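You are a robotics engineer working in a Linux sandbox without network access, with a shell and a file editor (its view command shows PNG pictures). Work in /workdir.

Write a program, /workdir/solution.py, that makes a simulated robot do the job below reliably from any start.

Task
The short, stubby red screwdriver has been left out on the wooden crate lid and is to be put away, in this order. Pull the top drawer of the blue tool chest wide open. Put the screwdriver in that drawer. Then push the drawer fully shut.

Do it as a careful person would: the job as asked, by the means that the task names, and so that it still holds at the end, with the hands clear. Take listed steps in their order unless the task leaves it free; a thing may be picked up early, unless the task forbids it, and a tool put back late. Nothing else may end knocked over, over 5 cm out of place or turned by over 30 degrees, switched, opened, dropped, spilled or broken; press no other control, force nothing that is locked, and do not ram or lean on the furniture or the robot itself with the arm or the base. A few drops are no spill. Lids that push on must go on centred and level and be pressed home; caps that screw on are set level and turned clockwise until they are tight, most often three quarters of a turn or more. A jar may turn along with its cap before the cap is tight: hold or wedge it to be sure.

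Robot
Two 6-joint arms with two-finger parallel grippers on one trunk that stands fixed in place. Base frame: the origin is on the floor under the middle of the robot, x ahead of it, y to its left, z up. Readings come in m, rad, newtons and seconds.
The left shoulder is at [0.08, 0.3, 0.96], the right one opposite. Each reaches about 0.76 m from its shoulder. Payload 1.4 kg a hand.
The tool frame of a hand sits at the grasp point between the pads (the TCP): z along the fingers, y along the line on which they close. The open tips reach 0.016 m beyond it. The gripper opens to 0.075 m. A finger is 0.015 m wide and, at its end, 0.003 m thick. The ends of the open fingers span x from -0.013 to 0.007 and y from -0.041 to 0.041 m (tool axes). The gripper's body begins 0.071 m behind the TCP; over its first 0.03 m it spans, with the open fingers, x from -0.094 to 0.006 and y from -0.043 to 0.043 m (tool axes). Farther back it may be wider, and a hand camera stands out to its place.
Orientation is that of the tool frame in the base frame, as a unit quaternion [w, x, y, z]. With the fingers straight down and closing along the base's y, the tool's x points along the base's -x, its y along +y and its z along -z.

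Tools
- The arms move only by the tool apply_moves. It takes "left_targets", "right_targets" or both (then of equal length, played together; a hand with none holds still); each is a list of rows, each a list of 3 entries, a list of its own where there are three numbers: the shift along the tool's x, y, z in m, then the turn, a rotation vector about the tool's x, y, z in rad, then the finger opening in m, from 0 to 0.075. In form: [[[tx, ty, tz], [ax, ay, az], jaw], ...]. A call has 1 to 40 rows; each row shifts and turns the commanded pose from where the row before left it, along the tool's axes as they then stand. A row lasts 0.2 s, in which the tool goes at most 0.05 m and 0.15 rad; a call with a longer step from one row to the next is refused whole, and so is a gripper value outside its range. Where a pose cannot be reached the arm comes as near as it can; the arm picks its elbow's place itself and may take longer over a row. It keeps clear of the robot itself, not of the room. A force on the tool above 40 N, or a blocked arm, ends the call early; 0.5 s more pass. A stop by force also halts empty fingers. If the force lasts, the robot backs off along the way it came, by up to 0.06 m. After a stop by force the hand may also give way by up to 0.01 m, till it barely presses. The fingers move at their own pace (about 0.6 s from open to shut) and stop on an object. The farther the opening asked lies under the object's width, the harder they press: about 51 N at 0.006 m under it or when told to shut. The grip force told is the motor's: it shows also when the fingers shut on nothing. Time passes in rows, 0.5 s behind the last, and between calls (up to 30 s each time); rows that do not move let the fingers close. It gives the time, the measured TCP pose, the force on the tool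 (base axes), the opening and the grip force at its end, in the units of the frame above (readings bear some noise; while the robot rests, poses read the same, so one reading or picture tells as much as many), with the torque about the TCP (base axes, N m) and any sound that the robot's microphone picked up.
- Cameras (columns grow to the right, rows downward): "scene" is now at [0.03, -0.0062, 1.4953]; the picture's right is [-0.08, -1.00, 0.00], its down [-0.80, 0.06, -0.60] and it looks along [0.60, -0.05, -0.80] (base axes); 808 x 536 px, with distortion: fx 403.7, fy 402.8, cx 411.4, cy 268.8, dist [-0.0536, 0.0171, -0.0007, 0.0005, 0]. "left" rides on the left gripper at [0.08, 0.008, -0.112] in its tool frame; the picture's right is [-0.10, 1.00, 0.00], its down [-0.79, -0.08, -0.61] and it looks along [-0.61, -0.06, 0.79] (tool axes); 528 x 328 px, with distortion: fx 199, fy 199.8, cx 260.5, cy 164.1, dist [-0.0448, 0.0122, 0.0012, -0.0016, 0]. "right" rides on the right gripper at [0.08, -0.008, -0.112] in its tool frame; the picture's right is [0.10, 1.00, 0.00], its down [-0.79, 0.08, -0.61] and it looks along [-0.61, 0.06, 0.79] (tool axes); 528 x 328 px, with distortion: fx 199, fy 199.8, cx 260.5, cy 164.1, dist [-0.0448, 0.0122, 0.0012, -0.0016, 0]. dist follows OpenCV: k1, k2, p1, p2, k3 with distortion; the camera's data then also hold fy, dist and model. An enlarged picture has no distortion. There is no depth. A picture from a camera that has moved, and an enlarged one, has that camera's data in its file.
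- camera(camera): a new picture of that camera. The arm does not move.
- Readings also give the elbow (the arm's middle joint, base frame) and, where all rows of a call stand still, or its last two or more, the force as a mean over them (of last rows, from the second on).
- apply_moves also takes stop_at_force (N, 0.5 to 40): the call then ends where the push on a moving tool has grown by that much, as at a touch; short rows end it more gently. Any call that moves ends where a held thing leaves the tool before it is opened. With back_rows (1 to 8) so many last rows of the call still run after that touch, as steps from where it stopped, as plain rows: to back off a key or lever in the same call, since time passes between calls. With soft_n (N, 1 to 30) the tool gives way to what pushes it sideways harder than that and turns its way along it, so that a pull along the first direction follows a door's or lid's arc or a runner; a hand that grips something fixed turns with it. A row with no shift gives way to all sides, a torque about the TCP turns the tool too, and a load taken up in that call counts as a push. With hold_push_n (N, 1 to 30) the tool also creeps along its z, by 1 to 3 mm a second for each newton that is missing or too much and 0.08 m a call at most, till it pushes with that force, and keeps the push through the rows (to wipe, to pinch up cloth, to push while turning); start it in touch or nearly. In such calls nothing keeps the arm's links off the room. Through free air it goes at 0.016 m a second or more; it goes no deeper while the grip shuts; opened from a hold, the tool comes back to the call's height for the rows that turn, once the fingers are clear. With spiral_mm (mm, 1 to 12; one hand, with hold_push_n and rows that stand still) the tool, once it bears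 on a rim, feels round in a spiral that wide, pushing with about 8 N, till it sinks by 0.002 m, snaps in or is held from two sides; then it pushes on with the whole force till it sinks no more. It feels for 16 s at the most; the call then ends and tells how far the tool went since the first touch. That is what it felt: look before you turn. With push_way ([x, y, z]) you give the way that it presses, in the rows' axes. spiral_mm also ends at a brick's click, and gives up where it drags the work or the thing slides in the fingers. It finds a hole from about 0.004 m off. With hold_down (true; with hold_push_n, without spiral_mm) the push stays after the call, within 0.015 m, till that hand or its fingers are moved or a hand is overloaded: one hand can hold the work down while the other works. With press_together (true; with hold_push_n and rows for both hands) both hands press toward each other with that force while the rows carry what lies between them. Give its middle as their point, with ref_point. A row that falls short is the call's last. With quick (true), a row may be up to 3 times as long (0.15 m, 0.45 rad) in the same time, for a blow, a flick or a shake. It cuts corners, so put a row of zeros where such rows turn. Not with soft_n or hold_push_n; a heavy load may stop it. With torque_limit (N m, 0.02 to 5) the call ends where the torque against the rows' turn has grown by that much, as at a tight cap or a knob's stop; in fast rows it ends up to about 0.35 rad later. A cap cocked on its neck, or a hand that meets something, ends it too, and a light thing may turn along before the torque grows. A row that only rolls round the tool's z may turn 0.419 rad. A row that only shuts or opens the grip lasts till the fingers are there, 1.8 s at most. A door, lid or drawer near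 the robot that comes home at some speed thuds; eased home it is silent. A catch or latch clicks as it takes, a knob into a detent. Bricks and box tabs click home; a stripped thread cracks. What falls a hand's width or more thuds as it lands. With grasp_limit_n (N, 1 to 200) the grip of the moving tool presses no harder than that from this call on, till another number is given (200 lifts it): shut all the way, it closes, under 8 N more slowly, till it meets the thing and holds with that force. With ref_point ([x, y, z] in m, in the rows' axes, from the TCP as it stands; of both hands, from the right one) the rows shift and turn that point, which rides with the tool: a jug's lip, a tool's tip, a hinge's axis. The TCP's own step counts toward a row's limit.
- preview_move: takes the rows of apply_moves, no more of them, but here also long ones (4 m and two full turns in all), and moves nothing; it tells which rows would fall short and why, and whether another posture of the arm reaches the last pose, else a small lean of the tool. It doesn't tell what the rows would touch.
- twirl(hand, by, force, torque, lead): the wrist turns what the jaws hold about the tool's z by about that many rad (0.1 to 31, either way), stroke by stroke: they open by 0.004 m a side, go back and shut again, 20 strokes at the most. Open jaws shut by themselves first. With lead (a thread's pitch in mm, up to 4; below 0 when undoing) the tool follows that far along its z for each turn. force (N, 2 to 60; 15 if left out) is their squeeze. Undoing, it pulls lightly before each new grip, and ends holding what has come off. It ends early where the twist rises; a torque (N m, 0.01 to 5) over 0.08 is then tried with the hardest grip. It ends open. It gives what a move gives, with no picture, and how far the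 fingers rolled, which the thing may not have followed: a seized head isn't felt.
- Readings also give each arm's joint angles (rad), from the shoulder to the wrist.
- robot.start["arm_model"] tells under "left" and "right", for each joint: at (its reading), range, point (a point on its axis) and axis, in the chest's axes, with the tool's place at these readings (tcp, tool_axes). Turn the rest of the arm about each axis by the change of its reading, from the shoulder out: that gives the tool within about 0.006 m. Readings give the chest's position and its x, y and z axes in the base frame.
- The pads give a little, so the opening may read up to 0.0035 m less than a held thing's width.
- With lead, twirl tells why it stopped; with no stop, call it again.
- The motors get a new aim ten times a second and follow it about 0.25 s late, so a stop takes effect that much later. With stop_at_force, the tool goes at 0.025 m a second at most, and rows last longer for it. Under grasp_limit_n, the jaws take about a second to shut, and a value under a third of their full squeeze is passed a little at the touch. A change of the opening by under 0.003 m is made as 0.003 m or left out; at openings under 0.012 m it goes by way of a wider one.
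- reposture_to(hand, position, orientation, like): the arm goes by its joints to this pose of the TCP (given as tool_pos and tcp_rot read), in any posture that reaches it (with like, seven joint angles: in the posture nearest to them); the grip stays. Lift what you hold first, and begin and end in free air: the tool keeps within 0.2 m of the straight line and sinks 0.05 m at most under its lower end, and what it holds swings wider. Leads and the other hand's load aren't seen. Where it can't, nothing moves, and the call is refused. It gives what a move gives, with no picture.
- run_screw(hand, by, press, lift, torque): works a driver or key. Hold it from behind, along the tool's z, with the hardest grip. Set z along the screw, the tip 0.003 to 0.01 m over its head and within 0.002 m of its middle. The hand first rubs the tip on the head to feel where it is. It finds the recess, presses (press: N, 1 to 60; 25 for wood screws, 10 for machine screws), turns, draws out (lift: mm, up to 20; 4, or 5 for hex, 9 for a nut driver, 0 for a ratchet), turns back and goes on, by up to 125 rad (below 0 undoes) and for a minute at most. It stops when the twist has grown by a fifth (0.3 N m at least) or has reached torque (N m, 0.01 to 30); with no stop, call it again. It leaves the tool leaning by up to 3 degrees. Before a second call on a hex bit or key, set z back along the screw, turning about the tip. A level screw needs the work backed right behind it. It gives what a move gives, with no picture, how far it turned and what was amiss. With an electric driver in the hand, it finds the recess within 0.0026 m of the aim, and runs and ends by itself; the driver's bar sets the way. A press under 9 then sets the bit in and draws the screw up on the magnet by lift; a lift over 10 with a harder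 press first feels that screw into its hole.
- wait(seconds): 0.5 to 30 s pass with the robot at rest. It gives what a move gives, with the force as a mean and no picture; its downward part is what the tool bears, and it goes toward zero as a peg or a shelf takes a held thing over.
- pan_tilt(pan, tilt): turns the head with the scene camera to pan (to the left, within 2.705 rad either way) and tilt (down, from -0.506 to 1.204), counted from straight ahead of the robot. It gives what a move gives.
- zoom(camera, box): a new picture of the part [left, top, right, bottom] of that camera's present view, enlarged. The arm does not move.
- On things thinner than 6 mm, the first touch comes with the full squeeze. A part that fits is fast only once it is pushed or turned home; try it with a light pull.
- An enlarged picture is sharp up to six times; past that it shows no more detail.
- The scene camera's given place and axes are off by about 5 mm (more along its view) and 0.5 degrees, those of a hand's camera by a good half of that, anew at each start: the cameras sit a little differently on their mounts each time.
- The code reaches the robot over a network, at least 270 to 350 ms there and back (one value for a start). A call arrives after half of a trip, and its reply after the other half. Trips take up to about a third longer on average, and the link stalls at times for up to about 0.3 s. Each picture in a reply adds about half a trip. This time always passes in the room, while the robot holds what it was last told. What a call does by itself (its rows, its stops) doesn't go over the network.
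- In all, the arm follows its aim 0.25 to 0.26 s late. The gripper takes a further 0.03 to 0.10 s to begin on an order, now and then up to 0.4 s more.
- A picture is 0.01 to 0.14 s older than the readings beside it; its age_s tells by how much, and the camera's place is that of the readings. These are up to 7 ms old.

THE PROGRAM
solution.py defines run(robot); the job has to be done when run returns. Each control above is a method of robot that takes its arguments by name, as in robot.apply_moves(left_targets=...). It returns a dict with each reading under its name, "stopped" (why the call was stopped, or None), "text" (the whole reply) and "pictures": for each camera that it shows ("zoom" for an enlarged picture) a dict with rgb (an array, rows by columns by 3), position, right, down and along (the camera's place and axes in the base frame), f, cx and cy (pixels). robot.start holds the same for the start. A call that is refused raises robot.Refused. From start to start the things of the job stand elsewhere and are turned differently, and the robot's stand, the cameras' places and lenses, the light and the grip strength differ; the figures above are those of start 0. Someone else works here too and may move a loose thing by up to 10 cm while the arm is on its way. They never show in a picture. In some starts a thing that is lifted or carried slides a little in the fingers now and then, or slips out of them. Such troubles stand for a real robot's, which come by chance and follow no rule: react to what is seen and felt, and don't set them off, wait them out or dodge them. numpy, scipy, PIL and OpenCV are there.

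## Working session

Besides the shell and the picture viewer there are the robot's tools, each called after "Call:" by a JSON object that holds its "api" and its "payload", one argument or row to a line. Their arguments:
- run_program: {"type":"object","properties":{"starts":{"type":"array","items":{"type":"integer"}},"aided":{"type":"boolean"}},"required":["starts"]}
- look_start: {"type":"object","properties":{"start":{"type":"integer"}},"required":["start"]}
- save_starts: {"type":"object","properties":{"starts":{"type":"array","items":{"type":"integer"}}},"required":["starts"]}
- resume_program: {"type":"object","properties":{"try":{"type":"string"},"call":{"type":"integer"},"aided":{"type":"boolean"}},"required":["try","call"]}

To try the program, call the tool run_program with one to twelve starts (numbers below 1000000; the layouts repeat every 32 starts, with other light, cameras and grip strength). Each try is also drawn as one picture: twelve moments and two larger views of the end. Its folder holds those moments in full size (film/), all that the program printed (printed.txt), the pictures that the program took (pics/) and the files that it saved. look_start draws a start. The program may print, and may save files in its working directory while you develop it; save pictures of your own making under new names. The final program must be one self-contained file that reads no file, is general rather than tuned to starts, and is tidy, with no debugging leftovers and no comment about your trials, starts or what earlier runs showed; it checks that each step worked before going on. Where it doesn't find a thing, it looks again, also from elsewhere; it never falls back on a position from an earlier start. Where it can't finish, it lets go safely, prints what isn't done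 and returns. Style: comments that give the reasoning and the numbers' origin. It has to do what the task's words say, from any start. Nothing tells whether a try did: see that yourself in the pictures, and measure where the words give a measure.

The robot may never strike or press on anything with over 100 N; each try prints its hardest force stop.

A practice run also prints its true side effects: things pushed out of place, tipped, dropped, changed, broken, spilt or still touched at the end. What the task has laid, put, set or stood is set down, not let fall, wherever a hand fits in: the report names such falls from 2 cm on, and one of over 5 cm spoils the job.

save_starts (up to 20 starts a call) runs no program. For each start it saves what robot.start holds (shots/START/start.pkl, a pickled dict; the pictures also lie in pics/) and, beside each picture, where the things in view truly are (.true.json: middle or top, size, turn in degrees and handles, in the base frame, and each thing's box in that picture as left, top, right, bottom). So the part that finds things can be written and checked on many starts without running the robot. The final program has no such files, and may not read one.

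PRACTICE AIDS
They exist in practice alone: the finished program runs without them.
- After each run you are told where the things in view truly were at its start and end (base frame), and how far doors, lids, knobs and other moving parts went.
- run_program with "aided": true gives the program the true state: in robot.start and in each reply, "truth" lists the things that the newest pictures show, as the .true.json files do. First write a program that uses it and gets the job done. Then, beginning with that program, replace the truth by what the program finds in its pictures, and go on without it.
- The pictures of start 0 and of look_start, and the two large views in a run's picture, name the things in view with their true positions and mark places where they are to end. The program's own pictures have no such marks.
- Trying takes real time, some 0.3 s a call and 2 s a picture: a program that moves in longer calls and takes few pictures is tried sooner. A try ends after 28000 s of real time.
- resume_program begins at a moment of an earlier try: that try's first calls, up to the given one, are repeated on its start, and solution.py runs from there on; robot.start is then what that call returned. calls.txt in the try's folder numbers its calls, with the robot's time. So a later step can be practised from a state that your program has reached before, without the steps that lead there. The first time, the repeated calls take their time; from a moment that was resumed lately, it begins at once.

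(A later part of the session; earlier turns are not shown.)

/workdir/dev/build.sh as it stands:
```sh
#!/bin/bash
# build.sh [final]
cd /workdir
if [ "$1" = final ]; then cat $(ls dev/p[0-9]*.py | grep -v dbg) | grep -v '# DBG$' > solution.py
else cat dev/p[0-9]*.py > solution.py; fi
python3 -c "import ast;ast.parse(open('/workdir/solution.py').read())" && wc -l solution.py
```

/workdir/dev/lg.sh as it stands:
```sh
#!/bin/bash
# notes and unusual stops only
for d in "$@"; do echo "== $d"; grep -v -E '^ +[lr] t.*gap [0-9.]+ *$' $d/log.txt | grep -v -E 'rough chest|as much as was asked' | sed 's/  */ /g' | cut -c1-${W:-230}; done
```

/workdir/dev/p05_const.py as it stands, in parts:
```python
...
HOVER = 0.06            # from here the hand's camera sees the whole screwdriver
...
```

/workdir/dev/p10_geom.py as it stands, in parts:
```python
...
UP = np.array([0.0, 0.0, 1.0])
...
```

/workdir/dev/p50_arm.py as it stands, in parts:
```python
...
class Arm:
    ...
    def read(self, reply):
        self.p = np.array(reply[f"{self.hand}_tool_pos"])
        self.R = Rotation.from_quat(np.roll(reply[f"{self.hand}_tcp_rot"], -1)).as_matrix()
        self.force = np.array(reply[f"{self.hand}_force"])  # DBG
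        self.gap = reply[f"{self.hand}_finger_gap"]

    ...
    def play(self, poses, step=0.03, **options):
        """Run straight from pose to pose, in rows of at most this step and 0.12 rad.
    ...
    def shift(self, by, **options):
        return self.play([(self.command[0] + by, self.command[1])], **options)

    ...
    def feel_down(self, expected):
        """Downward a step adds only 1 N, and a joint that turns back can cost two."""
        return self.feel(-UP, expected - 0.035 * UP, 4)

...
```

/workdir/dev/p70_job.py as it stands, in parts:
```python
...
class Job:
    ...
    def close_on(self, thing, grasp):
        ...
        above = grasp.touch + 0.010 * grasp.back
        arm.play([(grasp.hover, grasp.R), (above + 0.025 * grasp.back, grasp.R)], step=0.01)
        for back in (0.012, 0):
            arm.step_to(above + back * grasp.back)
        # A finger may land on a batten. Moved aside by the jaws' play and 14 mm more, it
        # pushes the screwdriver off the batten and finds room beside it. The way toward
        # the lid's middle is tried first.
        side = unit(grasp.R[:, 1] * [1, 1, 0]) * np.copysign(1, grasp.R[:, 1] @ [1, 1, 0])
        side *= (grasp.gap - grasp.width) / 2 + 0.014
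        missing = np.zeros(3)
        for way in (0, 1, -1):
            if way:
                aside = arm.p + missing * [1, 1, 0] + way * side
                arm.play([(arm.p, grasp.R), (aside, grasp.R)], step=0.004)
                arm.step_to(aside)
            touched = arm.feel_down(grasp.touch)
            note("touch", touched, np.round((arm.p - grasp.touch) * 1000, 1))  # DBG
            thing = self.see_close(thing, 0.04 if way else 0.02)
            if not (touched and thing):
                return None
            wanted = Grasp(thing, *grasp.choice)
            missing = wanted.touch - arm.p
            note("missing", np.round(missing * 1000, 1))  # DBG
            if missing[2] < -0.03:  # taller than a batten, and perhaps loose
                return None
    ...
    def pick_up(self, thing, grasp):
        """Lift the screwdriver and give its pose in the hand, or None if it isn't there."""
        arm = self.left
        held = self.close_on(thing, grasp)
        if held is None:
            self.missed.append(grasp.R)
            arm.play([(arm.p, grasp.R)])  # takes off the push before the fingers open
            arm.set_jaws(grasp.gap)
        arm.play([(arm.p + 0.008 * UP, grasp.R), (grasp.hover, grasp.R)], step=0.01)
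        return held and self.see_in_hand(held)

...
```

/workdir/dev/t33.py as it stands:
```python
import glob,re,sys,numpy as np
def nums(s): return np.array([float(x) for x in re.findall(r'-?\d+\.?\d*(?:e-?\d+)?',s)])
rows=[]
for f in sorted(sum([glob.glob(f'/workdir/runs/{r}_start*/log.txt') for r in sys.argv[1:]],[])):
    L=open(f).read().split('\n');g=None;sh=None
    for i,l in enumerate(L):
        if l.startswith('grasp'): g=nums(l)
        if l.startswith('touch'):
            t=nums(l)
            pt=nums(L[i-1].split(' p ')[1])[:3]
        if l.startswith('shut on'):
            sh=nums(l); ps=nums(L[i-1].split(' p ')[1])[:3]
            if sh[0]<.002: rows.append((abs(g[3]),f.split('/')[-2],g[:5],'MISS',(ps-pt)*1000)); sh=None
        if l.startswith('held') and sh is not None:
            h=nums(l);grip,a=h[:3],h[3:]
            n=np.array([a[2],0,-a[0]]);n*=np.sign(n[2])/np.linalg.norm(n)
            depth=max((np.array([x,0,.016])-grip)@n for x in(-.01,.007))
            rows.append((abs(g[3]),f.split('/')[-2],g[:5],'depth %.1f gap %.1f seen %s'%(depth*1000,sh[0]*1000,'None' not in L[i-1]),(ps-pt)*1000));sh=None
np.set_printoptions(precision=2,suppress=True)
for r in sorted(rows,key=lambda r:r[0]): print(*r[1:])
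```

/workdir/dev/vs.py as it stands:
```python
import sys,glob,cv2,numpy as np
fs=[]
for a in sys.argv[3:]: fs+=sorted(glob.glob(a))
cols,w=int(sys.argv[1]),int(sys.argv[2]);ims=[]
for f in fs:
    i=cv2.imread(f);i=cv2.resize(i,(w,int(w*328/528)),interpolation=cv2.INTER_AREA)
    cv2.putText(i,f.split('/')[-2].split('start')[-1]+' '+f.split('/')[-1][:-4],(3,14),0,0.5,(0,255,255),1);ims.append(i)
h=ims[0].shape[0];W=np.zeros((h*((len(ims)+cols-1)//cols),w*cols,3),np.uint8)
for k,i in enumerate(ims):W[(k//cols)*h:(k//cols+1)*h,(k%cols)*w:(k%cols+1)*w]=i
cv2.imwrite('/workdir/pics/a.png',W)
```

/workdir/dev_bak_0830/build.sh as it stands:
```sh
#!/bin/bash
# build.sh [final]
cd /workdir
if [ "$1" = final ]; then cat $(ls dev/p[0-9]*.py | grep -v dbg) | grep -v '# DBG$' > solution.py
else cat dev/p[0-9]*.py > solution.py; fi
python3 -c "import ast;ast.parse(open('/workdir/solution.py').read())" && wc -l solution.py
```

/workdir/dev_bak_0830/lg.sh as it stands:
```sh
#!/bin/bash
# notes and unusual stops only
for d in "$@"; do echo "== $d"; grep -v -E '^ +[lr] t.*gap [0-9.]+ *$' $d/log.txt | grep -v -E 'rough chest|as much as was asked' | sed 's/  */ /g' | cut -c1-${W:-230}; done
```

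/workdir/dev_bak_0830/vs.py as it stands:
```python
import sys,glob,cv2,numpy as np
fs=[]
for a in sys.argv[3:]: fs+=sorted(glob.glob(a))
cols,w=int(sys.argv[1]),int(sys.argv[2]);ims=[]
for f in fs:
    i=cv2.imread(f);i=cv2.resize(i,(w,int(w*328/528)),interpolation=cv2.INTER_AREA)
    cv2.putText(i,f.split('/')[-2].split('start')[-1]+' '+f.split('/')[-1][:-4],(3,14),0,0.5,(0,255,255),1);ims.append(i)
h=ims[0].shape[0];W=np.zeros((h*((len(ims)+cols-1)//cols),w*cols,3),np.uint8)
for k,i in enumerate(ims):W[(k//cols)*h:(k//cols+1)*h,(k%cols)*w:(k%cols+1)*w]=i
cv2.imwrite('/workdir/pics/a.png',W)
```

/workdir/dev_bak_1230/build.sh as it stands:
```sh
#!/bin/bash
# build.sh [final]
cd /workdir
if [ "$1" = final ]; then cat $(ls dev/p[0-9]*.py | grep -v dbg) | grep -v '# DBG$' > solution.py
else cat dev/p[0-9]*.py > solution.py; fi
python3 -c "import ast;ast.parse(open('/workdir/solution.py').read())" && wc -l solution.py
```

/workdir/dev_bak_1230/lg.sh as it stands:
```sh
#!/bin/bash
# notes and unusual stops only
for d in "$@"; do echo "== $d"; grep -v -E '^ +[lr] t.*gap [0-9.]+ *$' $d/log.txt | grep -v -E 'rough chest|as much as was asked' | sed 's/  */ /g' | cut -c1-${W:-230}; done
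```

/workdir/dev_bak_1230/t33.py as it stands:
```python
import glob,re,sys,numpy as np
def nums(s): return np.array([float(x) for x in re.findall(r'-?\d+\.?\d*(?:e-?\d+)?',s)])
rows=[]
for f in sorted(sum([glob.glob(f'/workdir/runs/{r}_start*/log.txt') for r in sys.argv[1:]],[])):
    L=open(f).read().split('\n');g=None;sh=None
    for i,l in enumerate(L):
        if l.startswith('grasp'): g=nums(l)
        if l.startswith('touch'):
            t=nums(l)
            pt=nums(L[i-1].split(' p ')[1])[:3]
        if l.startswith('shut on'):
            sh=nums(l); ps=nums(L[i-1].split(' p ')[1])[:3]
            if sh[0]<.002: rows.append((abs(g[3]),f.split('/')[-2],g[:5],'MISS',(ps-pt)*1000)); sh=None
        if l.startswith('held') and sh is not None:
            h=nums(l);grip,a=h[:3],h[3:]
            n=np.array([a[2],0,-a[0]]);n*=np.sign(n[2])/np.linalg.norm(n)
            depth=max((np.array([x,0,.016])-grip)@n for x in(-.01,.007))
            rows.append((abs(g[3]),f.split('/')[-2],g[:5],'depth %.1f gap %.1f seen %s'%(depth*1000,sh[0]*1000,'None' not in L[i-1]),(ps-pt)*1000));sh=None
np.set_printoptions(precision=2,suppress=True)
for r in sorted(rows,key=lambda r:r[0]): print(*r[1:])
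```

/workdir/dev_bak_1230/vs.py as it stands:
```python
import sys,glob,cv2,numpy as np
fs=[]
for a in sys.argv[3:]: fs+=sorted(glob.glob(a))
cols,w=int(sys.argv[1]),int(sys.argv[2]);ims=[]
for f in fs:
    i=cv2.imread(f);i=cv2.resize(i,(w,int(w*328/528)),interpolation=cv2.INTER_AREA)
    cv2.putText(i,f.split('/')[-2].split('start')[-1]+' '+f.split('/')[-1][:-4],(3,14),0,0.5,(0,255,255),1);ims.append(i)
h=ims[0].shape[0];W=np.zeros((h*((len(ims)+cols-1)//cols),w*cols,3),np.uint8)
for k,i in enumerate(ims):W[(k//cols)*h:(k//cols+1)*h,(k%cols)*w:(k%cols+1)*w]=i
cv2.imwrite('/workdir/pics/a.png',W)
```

```bash
cd /workdir; python3 dev/t33.py 024; W=150 dev/lg.sh runs/024_start* | grep -v "^ l\|^ r" | grep -v "^chest\|^pinch\|^red near"
```

```text
024_start141 [ 0.  0. 30.  0.  0.] depth 8.7 gap 36.5 seen True [ 5.5 -5.7  9.7]
024_start237 [ 0.  0. 35.  0.  0.] depth 6.4 gap 37.7 seen True [-7.1 -2.6  7.4]
024_start269 [ 0.  0. 35.  0.  0.] depth 14.0 gap 40.6 seen True [2.3 0.4 2.8]
024_start301 [ 0.  0. 35.  0.  0.] depth 13.7 gap 39.9 seen True [-1.8 -3.5  2.4]
== runs/024_start141
right joints allow a turn about the tool's z of: [3.316, 0.0]
che 
drawer 0.3785 0.0275
found scene [0.6688 0.3118 0.8165] 8.9358 r 0.6087
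grasp [ 0. 0. 35. 0.] 0 [0.6632 0.3109 0.8171]
hand sees [0.678 0.3142 0.822 ] [9.2 2.5 5.5] [ 5. -8.] 0.8346
grasp [ 0. 0. 35. 0.] 0 [0.6724 0.3137 0.8226]
touch True [-0.3 0.3 13.7]
hand sees [0.6779 0.3183 0.8201] [-0.2 4.1 -1.9] [ 6. -11.] 0.8913
missing [ 0.2 3.7 -15.6]
touch True [ 1. 27.2 -0.9]
hand sees [0.6778 0.3312 0.8197] [-0.1 12.9 -0.4] [ 2. -12.] 0.9163
missing [-1.3 -9.9 -1.3]
slid [-1.4 -6.6 -0.6]
shut on 0.0394 0.0330
found scene [0.6541 0.3083 0.8165] -3.8776 r 0.5939
grasp [ 0. 0. 30. 0.] 0 [0.6489 0.3087 0.8174]
hand sees [0.6622 0.3107 0.8224] [8.1 2.3 5.9] [-10. -8.] 0.8346
grasp [ 0. 0. 30. 0.] 0 [0.6571 0.3116 0.8232]
touch True [-1.2 -0.4 12.6]
hand sees [0.6624 0.3127 0.8213] [ 0.1 2. -1.1] [-10. -7.] 0.8657
missing [ 1.3 2.4 -13.6]
right_tool_pos: [0.4199, -0.2645, 0.9303]
right_tcp_rot: [-0.516, 0.559, -0.498, 0.416 
touch True [-1.1 22.6 0.2]
hand sees [0.6628 0.3221 0.8219] [0.5 9.4 0.5] [-14. -12.] 0.8907
missing [ 1.7 -10.8 -0.7]
slid [-2.2 -6. -1.6]
shut on 0.0365 0.0330
hand sees [0.639 0.316 0.8556] [ 0.5 -2.7 2.6] [-25. -9.] 0.8171
held [0.0014 0.0002 0.0093] [-0.7709 -0.2382 0.5907]
stow 0.0195 [ 0.5714 -0.0137 0.885 ] [ 0.4052 -0.38 -0.8315] fall 0.0083 room 0.3032 0.1800
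hand sees [0.5321 0.0315 1.0069] [-1.9 0.2 -1.1] [-93. -17.] 0.8671
held [0.0018 0.0002 0.0095] [-0.7885 -0.1869 0.586 ]
floor True [ 6.9 -5.2 -2.1]
drawer 0.0012 0.0266
shut check 0.0012 [-0.4905 -0.3586 0.0773]
== runs/024_start237
right joints allow a turn about the tool's z of: [3.665, 0.0]
 
drawer 0.3799 0.0274
found scene [0.6844 0.3229 0.8165] 8.9781 r 0.6248
grasp [ 0. 0. 35. 0.] 0 [0.6788 0.322 0.8171]
hand sees [0.6817 0.3179 0.8173] [-2.7 -5. 0.8] [ 5. -9.] 0.8352
grasp [ 0. 0. 35. 0.] 0 [0.6761 0.3173 0.8179]
touch True [-1.6 -2.4 18.3]
hand sees [0.6841 0.32 0.815 ] [ 2.4 2.1 -2.3] [ 4. -11.] 0.8920
missing [ 4. 4.7 -20.6]
touch True [ 2.1 21.6 4.1]
hand sees [0.6825 0.3287 0.8154] [-1.6 8.7 0.5] [ 1. -12.] 0.9062
missing [ -1.3 -10.2 -5.9]
slid [-1.3 -8.3 -5.7]
shut on 0.0377 0.0330
hand sees [0.6669 0.3114 0.8505] [0.7 1. 2. ] [ 0. -11.] 0.8540
held [-0.0027 -0.0006 0.0165] [-0.7127 -0.0795 0.6969]
stow 0.0205 [ 0.5735 -0.0099 0.8908] [ 0.4091 -0.3937 -0.8232] fall 0.0096 room 0.3095 0.1800
hand sees [0.5379 0.0184 1.0064] [ 0.5 -0.2 0.6] [-81. -21.] 0.8884
held [-0.003 -0.0005 0.0163] [-0.7017 -0.0616 0.7099]
floor True [11.8 -8.7 -6.3]
drawer 0.0025 0.0256
shut check 0.0025 [-1.5518 0.5034 0.8449]
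== runs/024_start269
drawer 0.3802 0.0275
found scene [0.6658 0.3056 0.8165] 8.0213 r 0.6058
grasp [ 0. 0. 30. 0.] 0 [0.6606 0.3049 0.8174]
hand sees [0.6764 0.318 0.8199] [10.6 12.4 3.4] [ 6. -9.] 0.8208
grasp [ 0. 0. 35. 0.] 0 [0.6708 0.3174 0.8205]
touch True [-0.5 -0.6 15.9]
hand sees [0.6757 0.3222 0.8188] [-0.7 4.2 -1.1] [ 7. -11.] 0.8902
missing [ -0.2 4.7 -16.9]
touch True [-2. 26.9 1.3]
hand sees [0.6798 0.3406 0.8175] [ 4.1 18.3 -1.3] [ 4. -12.] 0.9249
missing [ 5.4 -4.1 -3.7]
slid [ 5.1 -3.8 -3.4]
shut on 0.0406 0.0330
hand sees [0.6586 0.315 0.8591] [1.1 2.6 3.3] [-11. -9.] 0.8471
held [-0.0056 -0.0008 0.0086] [-0.7084 -0.2748 0.6501]
stow 0.0224 [ 0.5781 -0.1068 0.8823] [ 0.5761 -0.2286 -0.7847] fall 0.0078 room 0.1800 0.2157
hand sees [ 0.5224 -0.0808 0.9961] [-3.5 3. -2.6] [ 33. -27.] 0.8699
held [-0.0067 -0.0003 0.0081] [-0.7317 -0.0888 0.6759]
stow 0.0175 [ 0.5809 -0.0086 0.8878] [ 0.5264 -0.2396 -0.8158] fall 0.0143 room 0.2619 0.1800
hand sees [0.5333 0.0044 1.0144] [4.4 1.4 0.7] [-69. -29.] 0.9063
held [-0.0055 -0.0002 0.0094] [-0.6534 -0.0554 0.755 ]
floor True [ 7.6 -5. 8.9]
drawer 0.0001 0.0274
shut check 0.0001 [ 0.031 0.0053 -0.277 ]
== runs/024_start301
drawer 0.3808 0.0273
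found scene [0.6764 0.313 0.8165] 9.0368 r 0.6165
grasp [ 0. 0. 35. 0.] 0 [0.6708 0.3121 0.8171]
hand sees [0.6771 0.3154 0.8192] [0.8 2.4 2.7] [ 6. -9.] 0.8352
grasp [ 0. 0. 35. 0.] 0 [0.6715 0.3148 0.8199]
touch True [-1.6 0.2 16.4]
hand sees [0.6772 0.3185 0.8174] [ 0.1 3. -1.8] [ 7. -11.] 0.8887
missing [ 1.7 2.8 -18.3]
touch True [ 0.8 28.4 1.6]
hand sees [0.6792 0.3342 0.8171] [ 1.9 15.8 -0.3] [ 2. -13.] 0.9187
missing [ 1.2 -9.2 -3.7]
slid [ 1. -6.1 -3.4]
shut on 0.0399 0.0330
hand sees [0.6583 0.3074 0.8575] [ 1. -1. 2.7] [-11. -12.] 0.8517
held [-0.0048 -0.0009 0.0085] [-0.6706 -0.2744 0.6892]
stow 0.0207 [ 0.5529 -0.104 0.8832] [ 0.4576 -0.3762 -0.8057] fall 0.0089 room 0.1803 0.1800
hand sees [ 0.511 -0.0689 1.005 ] [-0. -0.3 -0.1] [ 3. -22.] 0.8515
held [-0.0046 -0.0007 0.0086] [-0.686 -0.232 0.6896]
floor True [ 1.2 -2.1 -1.5]
drawer 0.0018 0.0270
shut check 0.0018 [-0.9777 0.2934 0.54 ]
```

```bash
cd /workdir; grep -n -B12 -A12 -m1 "shut on" runs/024_start141/log.txt | cut -c1-220; grep -n -B8 -A6 -m1 "shut on" runs/024_start301/log.txt | cut -c1-220; grep -n -B3 -A3 "right_tool_pos" runs/024_start141/log.txt | cut -c1-300
```

```text
65-    l t93 p [0.6735 0.3376 0.821 ] lag [ -4.4   7.  -22.8] F [-4.9 -0.5  6. ] gap 0.0560   
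66-slid [-1.4 -6.6 -0.6]
67-    l t94 p [0.6735 0.3388 0.8216] lag [ -4.4   5.8 -14.4] F [-7.1 -1.2  3.3] gap 0.0560   
68-    l t95 p [0.6737 0.3372 0.8218] lag [ -4.6   7.4 -11.6] F [-2.5 -0.7  1.8] gap 0.0560   
69-    l t96 p [0.6737 0.3384 0.8225] lag [-4.6  6.2 -9.3] F [ 5.3 -0.4  1.7] gap 0.0560   
70-    l t97 p [0.6736 0.3377 0.8226] lag [-4.5  6.9 -6.4] F [ 4.3  0.2 -1. ] gap 0.0560   
71-    l t98 p [0.6718 0.3386 0.8225] lag [-2.7  6.  -3.3] F [1.3 0.  1. ] gap 0.0560   
72-    l t99 p [0.6714 0.3387 0.8225] lag [-2.3  5.9 -0.3] F [-4.5  0.4  0.1] gap 0.0560   
73-    l t100 p [0.6711 0.3388 0.8226] lag [-2.   5.8  2.6] F [-6.6 -1.5 -1. ] gap 0.0560   
74-    l t101 p [0.6702 0.3379 0.8229] lag [-1.1  6.7  5.3] F [ 0.8 -0.2 -1.5] gap 0.0560   
75-    l t102 p [0.6676 0.3388 0.8262] lag [1.5 5.8 5. ] F [ 4.7 -0.1 -1.6] gap 0.0560   
76-    l t104 p [0.6647 0.3374 0.8271] lag [4.4 7.2 4.1] F [0.5 0.1 0.2] gap 0.0394   
77:shut on 0.0394 0.0330
78-    l t107 p [0.6537 0.309  0.866 ] lag [ 0.7  3.  13.9] F [1.  0.6 0.1] gap 0.0000 stopped in row 7 (left hand): the held thing left the tool; the commanded pose is now the measured one  
79-    l t113 p [0.2358 0.6016 0.9533] lag [-6.4 -6.6 -3.3] F [1.5 2.6 0.7] gap 0.0000   
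80-found scene [0.6541 0.3083 0.8165] -3.8776 r 0.5939
81-grasp [ 0.  0. 30.  0.] 0 [0.6489 0.3087 0.8174]
82-    l t123 p [0.6343 0.3127 0.8827] lag [-0.9 -3.  -7.4] F [6.5 0.7 2.2] gap 0.0563   
83-hand sees [0.6622 0.3107 0.8224] [8.1 2.3 5.9] [-10.  -8.] 0.8346
84-grasp [ 0.  0. 30.  0.] 0 [0.6571 0.3116 0.8232]
85-    l t126 p [0.6461 0.3124 0.8615] lag [ 2.   0.7 -4.4] F [-2.6 -1.1  1.8] gap 0.0563   
86-    l t127 p [0.6533 0.3126 0.847 ] lag [ 0.2  0.7 -6.9] F [-4.5 -1.8  1.6] gap 0.0563   
87-    l t128 p [0.6556 0.3123 0.8367] lag [ -0.9   0.4 -10.7] F [-3.1 -0.1  3.8] gap 0.0563   
88-    l t130 p [0.656  0.3108 0.8371] lag [ -1.3   1.9 -14.1] F [12.7  1.8  5.2] gap 0.0563   
89-    l t131 p [0.6559 0.3119 0.8364] lag [ -1.2   0.8 -16.4] F [6.4 0.2 5.4] gap 0.0563   
66-missing [ 1.2 -9.2 -3.7]
67-    l t99 p [0.6725 0.3401 0.8212] lag [ -2.8   7.1 -22.3] F [-2.3  0.4  5.9] gap 0.0558   
68-slid [ 1.  -6.1 -3.4]
69-    l t100 p [0.6723 0.3396 0.8217] lag [ -2.6   7.6 -13.8] F [-13.6  -0.8   3.2] gap 0.0561   
70-    l t101 p [0.6723 0.3399 0.8221] lag [ -2.6   7.3 -11.2] F [-8.9 -0.8  2.1] gap 0.0561   
71-    l t102 p [0.6717 0.3396 0.8224] lag [-2.   7.6 -8.5] F [-10.1  -0.5   0.1] gap 0.0561   
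72-    l t104 p [0.671  0.3399 0.8241] lag [-1.3  7.3 -7.2] F [-10.3  -0.1   0.4] gap 0.0561   
73-    l t106 p [0.6705 0.3397 0.8239] lag [-0.8  7.5 -7. ] F [-4.9  0.   1.3] gap 0.0399   
74:shut on 0.0399 0.0330
75-    l t108 p [0.6495 0.3079 0.8619] lag [ 4.1  4.9 15.2] F [ 3.2  0.5 -1.5] gap 0.0399   
76-hand sees [0.6583 0.3074 0.8575] [ 1.  -1.   2.7] [-11. -12.] 0.8517
77-held [-0.0048 -0.0009  0.0085] [-0.6706 -0.2744  0.6892]
78-stow 0.0207 [ 0.5529 -0.104   0.8832] [ 0.4576 -0.3762 -0.8057] fall 0.0089 room 0.1803 0.1800
79-    l t118 p [ 0.5033 -0.0681  1.0111] lag [ 4.6  1.1 11. ] F [-7.1  5.3 -5.9] gap 0.0399   
80-hand sees [ 0.511  -0.0689  1.005 ] [-0.  -0.3 -0.1] [  3. -22.] 0.8515
94-missing [  1.3   2.4 -13.6]
95-    l t138 p [0.6599 0.3345 0.8361] lag [ 1.7  4.2 -0.3] F [-2.7 -0.9  1.6] gap 0.0563   
96-    l t139 p [0.6609 0.3346 0.8383] lag [ 2.4  8.4 -2.8] F [ 0.5 -0.9  0.1] gap 0.0563  REACH out of reach, approached as far as the arm can: row 1 (row 1: the arm is stretched; short by 0.006 m and 0.0 rad)
97:right_tool_pos: [0.4199, -0.2645, 0.9303]
98-right_tcp_rot: [-0.516, 0.559, -0.498, 0.416 
99-    l t140 p [0.6568 0.3336 0.8253] lag [ 4.1  1.  10. ] F [ 6.6  0.3 -1.5] gap 0.0563   
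100-    l t141 p [0.6571 0.3339 0.8241] lag [3.8 0.7 8.2] F [ 8.8  0.  -0.7] gap 0.0563   
```

```bash
cd /workdir; python3 dev/vs.py 4 480 'runs/024_start141/v*_hand.png' 'runs/024_start301/v*_hand.png'  'runs/024_start269/v0[5-7]*_hand.png'
```

```text
(no output)
```

View /workdir/pics/a.png

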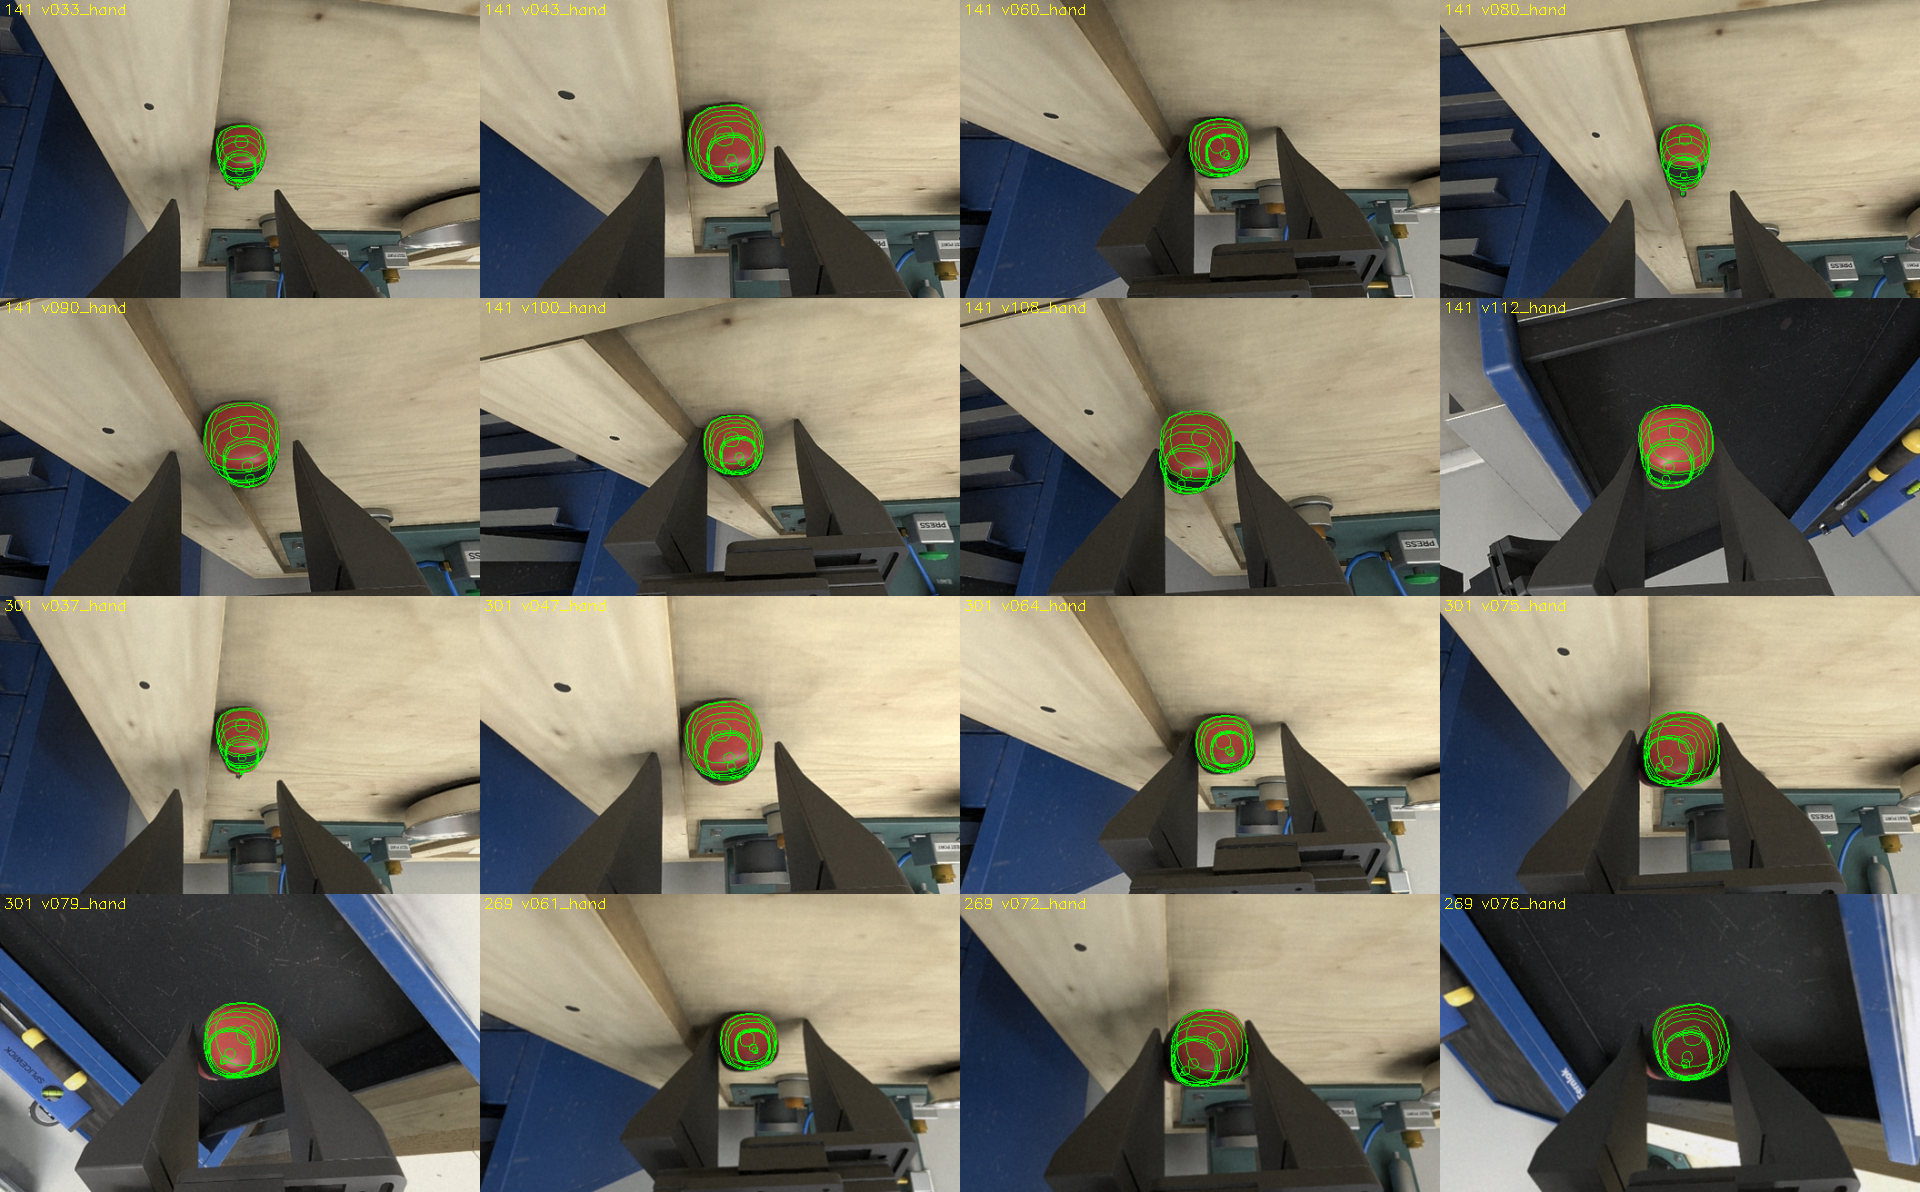

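```bash
cd /workdir; python3 - <<'E'
p='dev/p70_job.py'
s=open(p).read()
old=s[s.index("        side *= (grasp.gap"):s.index("            touched = arm.feel_down(grasp.touch)\n")]
new='''        push, missing = (grasp.gap - grasp.width) / 2 + 0.014, np.zeros(3)
        for way in (0, 1, -1):
            if way:
                aside = arm.p + (missing @ side + way * push) * side
                arm.play([(arm.p, grasp.R), (aside, grasp.R)], step=0.004)
                arm.shift((aside - arm.p) @ side * side, step=0.004)  # makes up for the lag
'''
s=s.replace(old,new)
old="        arm.play([(arm.p + 0.008 * UP, grasp.R), (grasp.hover, grasp.R)], step=0.01)\n"
new="        arm.play([(arm.p + by, grasp.R) for by in (0.008 * UP, HOVER * grasp.back)], step=0.01)\n"
assert old in s
s=s.replace(old,new)
open(p,'w').write(s)
E
dev/build.sh; cp -r dev dev_bak_1320
```

```text
1219 solution.py
```

Call:
{"api": "run_program", "payload": {
  "starts": [141,333,256,257,258,259,260,261,262,263,264,265]
}}

```text
start 141: the program ran to its end; ended at 171 s after 97 calls; force stops 0; side effects: none; picture: runs/025_start141/film.png
truly, at the start (base frame, m): top tool chest drawer middle [0.961, -0.26, 0.872], slid to 0.0 (shut 0.0, open 0.375); stubby screwdriver middle [0.7, 0.32, 0.816], turned 8.0 degrees
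truly, at the end (base frame, m): top tool chest drawer middle [0.961, -0.26, 0.872], slid to 0.0002 (shut 0.0, open 0.375); stubby screwdriver middle [0.998, -0.029, 0.869], turned -56.0 degrees; adjustable spanner middle [0.64, 0.75, 0.808], turned -65.0 degrees
truly, parts that move: top tool chest drawer slides from 0 (shut) to 375 (open) mm: 0 at the start, 0 to 375 on the way, 0.2 at the end; second tool chest drawer slides from 0 (shut) to 375 (open) mm: 0 at the start, 0 to 0 on the way, 0 at the end; third tool chest drawer slides from 0 (shut) to 375 (open) mm: 0 at the start, 0 to 0 on the way, 0 at the end; fourth tool chest drawer slides from 0 (shut) to 375 (open) mm: 0 at the start, 0 to 0 on the way, 0 at the end; bronze bush slides from 0 (shut) to 12 (open) mm: 0 at the start, 0 to 0 on the way, 0 at the end; press ram slides from 0 (shut) to 60 (open) mm: -0 at the start, -0 to -0 on the way, -0 at the end; press button slides from 0 (shut) to 6 (open) mm: -0 at the start, -0 to -0 on the way, -0 at the end
The screwdriver is in the top drawer, and the drawer is shut.

start 333: the program ran to its end; ended at 173 s after 102 calls; force stops 0; side effects: none; picture: runs/025_start333/film.png
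truly, at the start (base frame, m): top tool chest drawer middle [0.961, -0.26, 0.872], slid to 0.0 (shut 0.0, open 0.375); stubby screwdriver middle [0.7, 0.32, 0.816], turned 8.0 degrees
truly, at the end (base frame, m): top tool chest drawer middle [0.961, -0.26, 0.872], slid to 0.0001 (shut 0.0, open 0.375); stubby screwdriver middle [0.973, -0.175, 0.869], turned -76.0 degrees; adjustable spanner middle [0.64, 0.75, 0.808], turned -65.0 degrees
truly, parts that move: top tool chest drawer slides from 0 (shut) to 375 (open) mm: 0 at the start, 0 to 375 on the way, 0.1 at the end; second tool chest drawer slides from 0 (shut) to 375 (open) mm: 0 at the start, 0 to 0 on the way, 0 at the end; third tool chest drawer slides from 0 (shut) to 375 (open) mm: 0 at the start, 0 to 0 on the way, 0 at the end; fourth tool chest drawer slides from 0 (shut) to 375 (open) mm: 0 at the start, 0 to 0 on the way, 0 at the end; bronze bush slides from 0 (shut) to 12 (open) mm: 0 at the start, 0 to 0 on the way, 0 at the end; press ram slides from 0 (shut) to 60 (open) mm: -0 at the start, -0 to -0 on the way, -0 at the end; press button slides from 0 (shut) to 6 (open) mm: -0 at the start, -0 to -0 on the way, -0 at the end
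The screwdriver is in the top drawer, and the drawer is shut.

start 256: the program ran to its end; ended at 171 s after 97 calls; force stops 0; side effects: none; picture: runs/025_start256/film.png
truly, at the start (base frame, m): top tool chest drawer middle [0.961, -0.36, 0.872], slid to 0.0 (shut 0.0, open 0.375); stubby screwdriver middle [0.67, 0.364, 0.816], turned -82.0 degrees; adjustable spanner middle [0.64, 0.639, 0.808], turned -65.0 degrees; steel parts dish middle [0.78, 0.509, 0.821], turned -90.0 degrees
truly, at the end (base frame, m): top tool chest drawer middle [0.961, -0.36, 0.872], slid to 0.0002 (shut 0.0, open 0.375); stubby screwdriver middle [0.976, -0.131, 0.869], turned -119.0 degrees; adjustable spanner middle [0.64, 0.639, 0.808], turned -65.0 degrees; steel parts dish middle [0.78, 0.509, 0.821], turned -90.0 degrees
truly, parts that move: top tool chest drawer slides from 0 (shut) to 375 (open) mm: 0 at the start, 0 to 375 on the way, 0.2 at the end; second tool chest drawer slides from 0 (shut) to 375 (open) mm: 0 at the start, 0 to 0 on the way, 0 at the end; third tool chest drawer slides from 0 (shut) to 375 (open) mm: 0 at the start, 0 to 0 on the way, 0 at the end; fourth tool chest drawer slides from 0 (shut) to 375 (open) mm: 0 at the start, 0 to 0 on the way, 0 at the end; bronze bush slides from 0 (shut) to 12 (open) mm: 0 at the start, 0 to 0 on the way, 0 at the end; press button slides from 0 (shut) to 6 (open) mm: -0 at the start, -0 to -0 on the way, -0 at the end; press ram slides from 0 (shut) to 60 (open) mm: -0 at the start, -0 to -0 on the way, -0 at the end
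The screwdriver is in the top drawer, and the drawer is shut.

start 257: the program ran to its end; ended at 157 s after 89 calls; force stops 0; side effects: none; picture: runs/025_start257/film.png
truly, at the start (base frame, m): top tool chest drawer middle [0.961, -0.21, 0.872], slid to 0.0 (shut 0.0, open 0.375); stubby screwdriver middle [0.725, 0.391, 0.816], turned 13.0 degrees
truly, at the end (base frame, m): top tool chest drawer middle [0.961, -0.21, 0.872], slid to 0.0001 (shut 0.0, open 0.375); stubby screwdriver middle [0.969, 0.005, 0.869], turned -67.0 degrees
truly, parts that move: top tool chest drawer slides from 0 (shut) to 375 (open) mm: 0 at the start, 0 to 375 on the way, 0.1 at the end; second tool chest drawer slides from 0 (shut) to 375 (open) mm: 0 at the start, 0 to 0 on the way, 0 at the end; third tool chest drawer slides from 0 (shut) to 375 (open) mm: 0 at the start, 0 to 0 on the way, 0 at the end; fourth tool chest drawer slides from 0 (shut) to 375 (open) mm: 0 at the start, 0 to 0 on the way, 0 at the end; bronze bush slides from 0 (shut) to 12 (open) mm: 0 at the start, 0 to 0 on the way, 0 at the end; press ram slides from 0 (shut) to 60 (open) mm: -0 at the start, -0 to -0 on the way, -0 at the end; press button slides from 0 (shut) to 6 (open) mm: -0 at the start, -0 to -0 on the way, -0 at the end
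The screwdriver is in the top drawer, and the drawer is shut.

start 258: the program ran to its end; ended at 159 s after 93 calls; force stops 0; side effects: none; picture: runs/025_start258/film.png
truly, at the start (base frame, m): top tool chest drawer middle [0.961, -0.26, 0.872], slid to 0.0 (shut 0.0, open 0.375); stubby screwdriver middle [0.685, 0.384, 0.816], turned -96.0 degrees
truly, at the end (base frame, m): top tool chest drawer middle [0.961, -0.26, 0.872], slid to 0.0002 (shut 0.0, open 0.375); stubby screwdriver middle [0.97, -0.036, 0.869], turned -99.0 degrees
truly, parts that move: top tool chest drawer slides from 0 (shut) to 375 (open) mm: 0 at the start, 0 to 375 on the way, 0.2 at the end; second tool chest drawer slides from 0 (shut) to 375 (open) mm: 0 at the start, 0 to 0 on the way, 0 at the end; third tool chest drawer slides from 0 (shut) to 375 (open) mm: 0 at the start, 0 to 0 on the way, 0 at the end; fourth tool chest drawer slides from 0 (shut) to 375 (open) mm: 0 at the start, 0 to 0 on the way, 0 at the end; bronze bush slides from 0 (shut) to 12 (open) mm: 0 at the start, 0 to 0 on the way, 0 at the end; press button slides from 0 (shut) to 6 (open) mm: -0 at the start, -0 to -0 on the way, -0 at the end; press ram slides from 0 (shut) to 60 (open) mm: -0 at the start, -0 to -0 on the way, -0 at the end
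The screwdriver is in the top drawer, and the drawer is shut.

start 259: the program ran to its end; ended at 294 s after 162 calls; force stops 0; side effects: none; picture: runs/025_start259/film.png
truly, at the start (base frame, m): top tool chest drawer middle [0.961, -0.26, 0.872], slid to 0.0 (shut 0.0, open 0.375); stubby screwdriver middle [0.66, 0.424, 0.816], turned 139.0 degrees
truly, at the end (base frame, m): top tool chest drawer middle [0.961, -0.26, 0.872], slid to 0.0001 (shut 0.0, open 0.375); stubby screwdriver middle [0.98, -0.032, 0.861], turned -80.0 degrees; adjustable spanner middle [0.692, 0.71, 0.808], turned -65.0 degrees
truly, parts that move: top tool chest drawer slides from 0 (shut) to 375 (open) mm: 0 at the start, 0 to 375 on the way, 0.1 at the end; second tool chest drawer slides from 0 (shut) to 375 (open) mm: 0 at the start, 0 to 0 on the way, 0 at the end; third tool chest drawer slides from 0 (shut) to 375 (open) mm: 0 at the start, 0 to 0 on the way, 0 at the end; fourth tool chest drawer slides from 0 (shut) to 375 (open) mm: 0 at the start, 0 to 0 on the way, 0 at the end; bronze bush slides from 0 (shut) to 12 (open) mm: 0 at the start, 0 to 0 on the way, 0 at the end; press button slides from 0 (shut) to 6 (open) mm: -0 at the start, -0 to -0 on the way, -0 at the end; press ram slides from 0 (shut) to 60 (open) mm: -0 at the start, -0 to -0 on the way, -0 at the end; pressure knob turns from 0 (shut) to 270 (open) degrees: 0 at the start, 0 to 0 on the way, 0 at the end
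The screwdriver is in the top drawer, and the drawer is shut.

start 260: the program ran to its end; ended at 158 s after 91 calls; force stops 0; side effects: none; picture: runs/025_start260/film.png
truly, at the start (base frame, m): top tool chest drawer middle [0.961, -0.36, 0.872], slid to 0.0 (shut 0.0, open 0.375); stubby screwdriver middle [0.699, 0.373, 0.816], turned -106.0 degrees; adjustable spanner middle [0.64, 0.65, 0.808], turned -65.0 degrees; steel parts dish middle [0.78, 0.52, 0.821], turned -90.0 degrees
truly, at the end (base frame, m): top tool chest drawer middle [0.961, -0.36, 0.872], slid to 0.0001 (shut 0.0, open 0.375); stubby screwdriver middle [0.961, -0.13, 0.869], turned -103.0 degrees; adjustable spanner middle [0.64, 0.65, 0.808], turned -65.0 degrees; steel parts dish middle [0.78, 0.52, 0.821], turned -90.0 degrees
truly, parts that move: top tool chest drawer slides from 0 (shut) to 375 (open) mm: 0 at the start, 0 to 375 on the way, 0.1 at the end; second tool chest drawer slides from 0 (shut) to 375 (open) mm: 0 at the start, 0 to 0 on the way, 0 at the end; third tool chest drawer slides from 0 (shut) to 375 (open) mm: 0 at the start, 0 to 0 on the way, 0 at the end; fourth tool chest drawer slides from 0 (shut) to 375 (open) mm: 0 at the start, 0 to 0 on the way, 0 at the end; bronze bush slides from 0 (shut) to 12 (open) mm: 0 at the start, 0 to 0 on the way, 0 at the end; press button slides from 0 (shut) to 6 (open) mm: -0 at the start, -0 to -0 on the way, -0 at the end; press ram slides from 0 (shut) to 60 (open) mm: -0 at the start, -0 to -0 on the way, -0 at the end; pressure knob turns from 0 (shut) to 270 (open) degrees: 0 at the start, 0 to 0 on the way, 0 at the end
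The screwdriver is in the top drawer, and the drawer is shut.

start 261: the program ran to its end; ended at 190 s after 106 calls; force stops 0; side effects: none; picture: runs/025_start261/film.png
truly, at the start (base frame, m): top tool chest drawer middle [0.961, -0.26, 0.872], slid to 0.0 (shut 0.0, open 0.375); stubby screwdriver middle [0.625, 0.488, 0.816], turned -145.0 degrees; adjustable spanner middle [0.64, 0.676, 0.808], turned -65.0 degrees
truly, at the end (base frame, m): top tool chest drawer middle [0.961, -0.26, 0.872], slid to 0.0001 (shut 0.0, open 0.375); stubby screwdriver middle [0.999, -0.008, 0.866], turned 86.0 degrees; adjustable spanner middle [0.64, 0.676, 0.808], turned -65.0 degrees
truly, parts that move: top tool chest drawer slides from 0 (shut) to 375 (open) mm: 0 at the start, 0 to 375 on the way, 0.1 at the end; second tool chest drawer slides from 0 (shut) to 375 (open) mm: 0 at the start, 0 to 0 on the way, 0 at the end; third tool chest drawer slides from 0 (shut) to 375 (open) mm: 0 at the start, 0 to 0 on the way, 0 at the end; fourth tool chest drawer slides from 0 (shut) to 375 (open) mm: 0 at the start, 0 to 0 on the way, 0 at the end; bronze bush slides from 0 (shut) to 12 (open) mm: 0 at the start, 0 to 0 on the way, 0 at the end; press button slides from 0 (shut) to 6 (open) mm: -0 at the start, -0 to -0 on the way, -0 at the end; press ram slides from 0 (shut) to 60 (open) mm: -0 at the start, -0 to -0 on the way, -0 at the end
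The screwdriver is in the top drawer, and the drawer is shut.

start 262: the program ran to its end; ended at 167 s after 93 calls; force stops 2, the hardest at 40 N; side effects: none; picture: runs/025_start262/film.png
truly, at the start (base frame, m): top tool chest drawer middle [0.961, -0.36, 0.872], slid to 0.0 (shut 0.0, open 0.375); adjustable spanner middle [0.64, 0.647, 0.808], turned -65.0 degrees; steel parts dish middle [0.78, 0.517, 0.821], turned -90.0 degrees
truly, at the end (base frame, m): top tool chest drawer middle [0.961, -0.36, 0.872], slid to 0.0004 (shut 0.0, open 0.375); stubby screwdriver middle [0.991, -0.171, 0.869], turned -159.0 degrees; adjustable spanner middle [0.64, 0.647, 0.808], turned -65.0 degrees; steel parts dish middle [0.78, 0.517, 0.821], turned -90.0 degrees
truly, parts that move: top tool chest drawer slides from 0 (shut) to 375 (open) mm: 0 at the start, 0 to 375 on the way, 0.4 at the end; second tool chest drawer slides from 0 (shut) to 375 (open) mm: 0 at the start, 0 to 0 on the way, 0 at the end; third tool chest drawer slides from 0 (shut) to 375 (open) mm: 0 at the start, 0 to 0 on the way, 0 at the end; fourth tool chest drawer slides from 0 (shut) to 375 (open) mm: 0 at the start, 0 to 0 on the way, 0 at the end; bronze bush slides from 0 (shut) to 12 (open) mm: 0 at the start, 0 to 0 on the way, 0 at the end; press button slides from 0 (shut) to 6 (open) mm: -0 at the start, -0 to -0 on the way, -0 at the end; press ram slides from 0 (shut) to 60 (open) mm: -0 at the start, -0 to -0 on the way, -0 at the end
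The screwdriver is in the top drawer, and the drawer is shut.

start 263: the program ran to its end; ended at 159 s after 92 calls; force stops 0; side effects: none; picture: runs/025_start263/film.png
truly, at the start (base frame, m): top tool chest drawer middle [0.911, -0.21, 0.872], slid to 0.0 (shut 0.0, open 0.375); stubby screwdriver middle [0.614, 0.485, 0.816], turned -112.0 degrees; bronze bush middle [0.8, 0.45, 0.832], slid to 0.0 (shut 0.0, open 0.012); rod gland middle [0.8, 0.45, 0.815], turned -90.0 degrees
truly, at the end (base frame, m): top tool chest drawer middle [0.911, -0.21, 0.872], slid to 0.0001 (shut 0.0, open 0.375); stubby screwdriver middle [0.918, -0.02, 0.868], turned 82.0 degrees; adjustable spanner middle [0.59, 0.794, 0.808], turned -65.0 degrees; nut driver middle [0.835, -0.212, 0.975], turned -91.0 degrees; steel parts dish middle [0.73, 0.664, 0.821], turned -90.0 degrees; bronze bush middle [0.8, 0.45, 0.832], slid to 0.0 (shut 0.0, open 0.012)
truly, parts that move: top tool chest drawer slides from 0 (shut) to 375 (open) mm: 0 at the start, 0 to 375 on the way, 0.1 at the end; bronze bush slides from 0 (shut) to 12 (open) mm: 0 at the start, 0 to 0 on the way, 0 at the end; second tool chest drawer slides from 0 (shut) to 375 (open) mm: 0 at the start, 0 to 0 on the way, 0 at the end; third tool chest drawer slides from 0 (shut) to 375 (open) mm: 0 at the start, 0 to 0 on the way, 0 at the end; fourth tool chest drawer slides from 0 (shut) to 375 (open) mm: 0 at the start, 0 to 0 on the way, 0 at the end; press button slides from 0 (shut) to 6 (open) mm: -0 at the start, -0 to -0 on the way, -0 at the end; press ram slides from 0 (shut) to 60 (open) mm: -0 at the start, -0 to -0 on the way, -0 at the end
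The screwdriver is in the top drawer, and the drawer is shut.

start 264: the program ran to its end; ended at 144 s after 84 calls; force stops 0; side effects: stubby screwdriver on the floor; stubby screwdriver was dropped, not set down; stubby screwdriver was let fall 67 cm into its place; picture: runs/025_start264/film.png
truly, at the start (base frame, m): top tool chest drawer middle [0.911, -0.26, 0.872], slid to 0.0 (shut 0.0, open 0.375); stubby screwdriver middle [0.639, 0.349, 0.816], turned -125.0 degrees; bronze bush middle [0.8, 0.4, 0.832], slid to 0.0 (shut 0.0, open 0.012); rod gland middle [0.8, 0.4, 0.815], turned -90.0 degrees
truly, at the end (base frame, m): top tool chest drawer middle [0.536, -0.26, 0.872], slid to 0.375 (shut 0.0, open 0.375); stubby screwdriver middle [0.359, 0.054, 0.01], turned -169.0 degrees; top tool chest drawer inside top [0.626, -0.26, 0.852], turned -90.0 degrees; adjustable spanner middle [0.656, 0.71, 0.808], turned -65.0 degrees; rag middle [0.349, 0.87, 0.829], its own corners [[0.363, 0.878, 0.818], [0.444, 0.811, 0.821], [0.298, 0.777, 0.855], [0.264, 0.928, 0.821]], 50% lying open
truly, parts that move: top tool chest drawer slides from 0 (shut) to 375 (open) mm: 0 at the start, 0 to 375 on the way, 375 at the end; bronze bush slides from 0 (shut) to 12 (open) mm: 0 at the start, 0 to 0 on the way, 0 at the end; second tool chest drawer slides from 0 (shut) to 375 (open) mm: 0 at the start, 0 to 0 on the way, 0 at the end; third tool chest drawer slides from 0 (shut) to 375 (open) mm: 0 at the start, 0 to 0 on the way, 0 at the end; fourth tool chest drawer slides from 0 (shut) to 375 (open) mm: 0 at the start, 0 to 0 on the way, 0 at the end; press ram slides from 0 (shut) to 60 (open) mm: -0 at the start,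 -0 to -0 on the way, -0 at the end; press button slides from 0 (shut) to 6 (open) mm: -0 at the start, -0 to -0 on the way, -0 at the end
Not done: put the screwdriver in, shut the drawer (the screwdriver was not found on the lid).

start 265: the program ran to its end; ended at 166 s after 95 calls; force stops 0; side effects: none; picture: runs/025_start265/film.png
truly, at the start (base frame, m): top tool chest drawer middle [0.961, -0.21, 0.872], slid to 0.0 (shut 0.0, open 0.375)
truly, at the end (base frame, m): top tool chest drawer middle [0.961, -0.21, 0.872], slid to 0.0001 (shut 0.0, open 0.375); stubby screwdriver middle [0.95, 0.003, 0.868], turned -94.0 degrees
truly, parts that move: top tool chest drawer slides from 0 (shut) to 375 (open) mm: 0 at the start, 0 to 375 on the way, 0.1 at the end; second tool chest drawer slides from 0 (shut) to 375 (open) mm: 0 at the start, 0 to 0 on the way, 0 at the end; third tool chest drawer slides from 0 (shut) to 375 (open) mm: 0 at the start, 0 to 0 on the way, 0 at the end; fourth tool chest drawer slides from 0 (shut) to 375 (open) mm: 0 at the start, 0 to 0 on the way, 0 at the end; bronze bush slides from 0 (shut) to 12 (open) mm: 0 at the start, 0 to 0 on the way, 0 at the end; press button slides from 0 (shut) to 6 (open) mm: -0 at the start, -0 to -0 on the way, -0 at the end; press ram slides from 0 (shut) to 60 (open) mm: -0 at the start, -0 to -0 on the way, -0 at the end
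The screwdriver is in the top drawer, and the drawer is shut.
```

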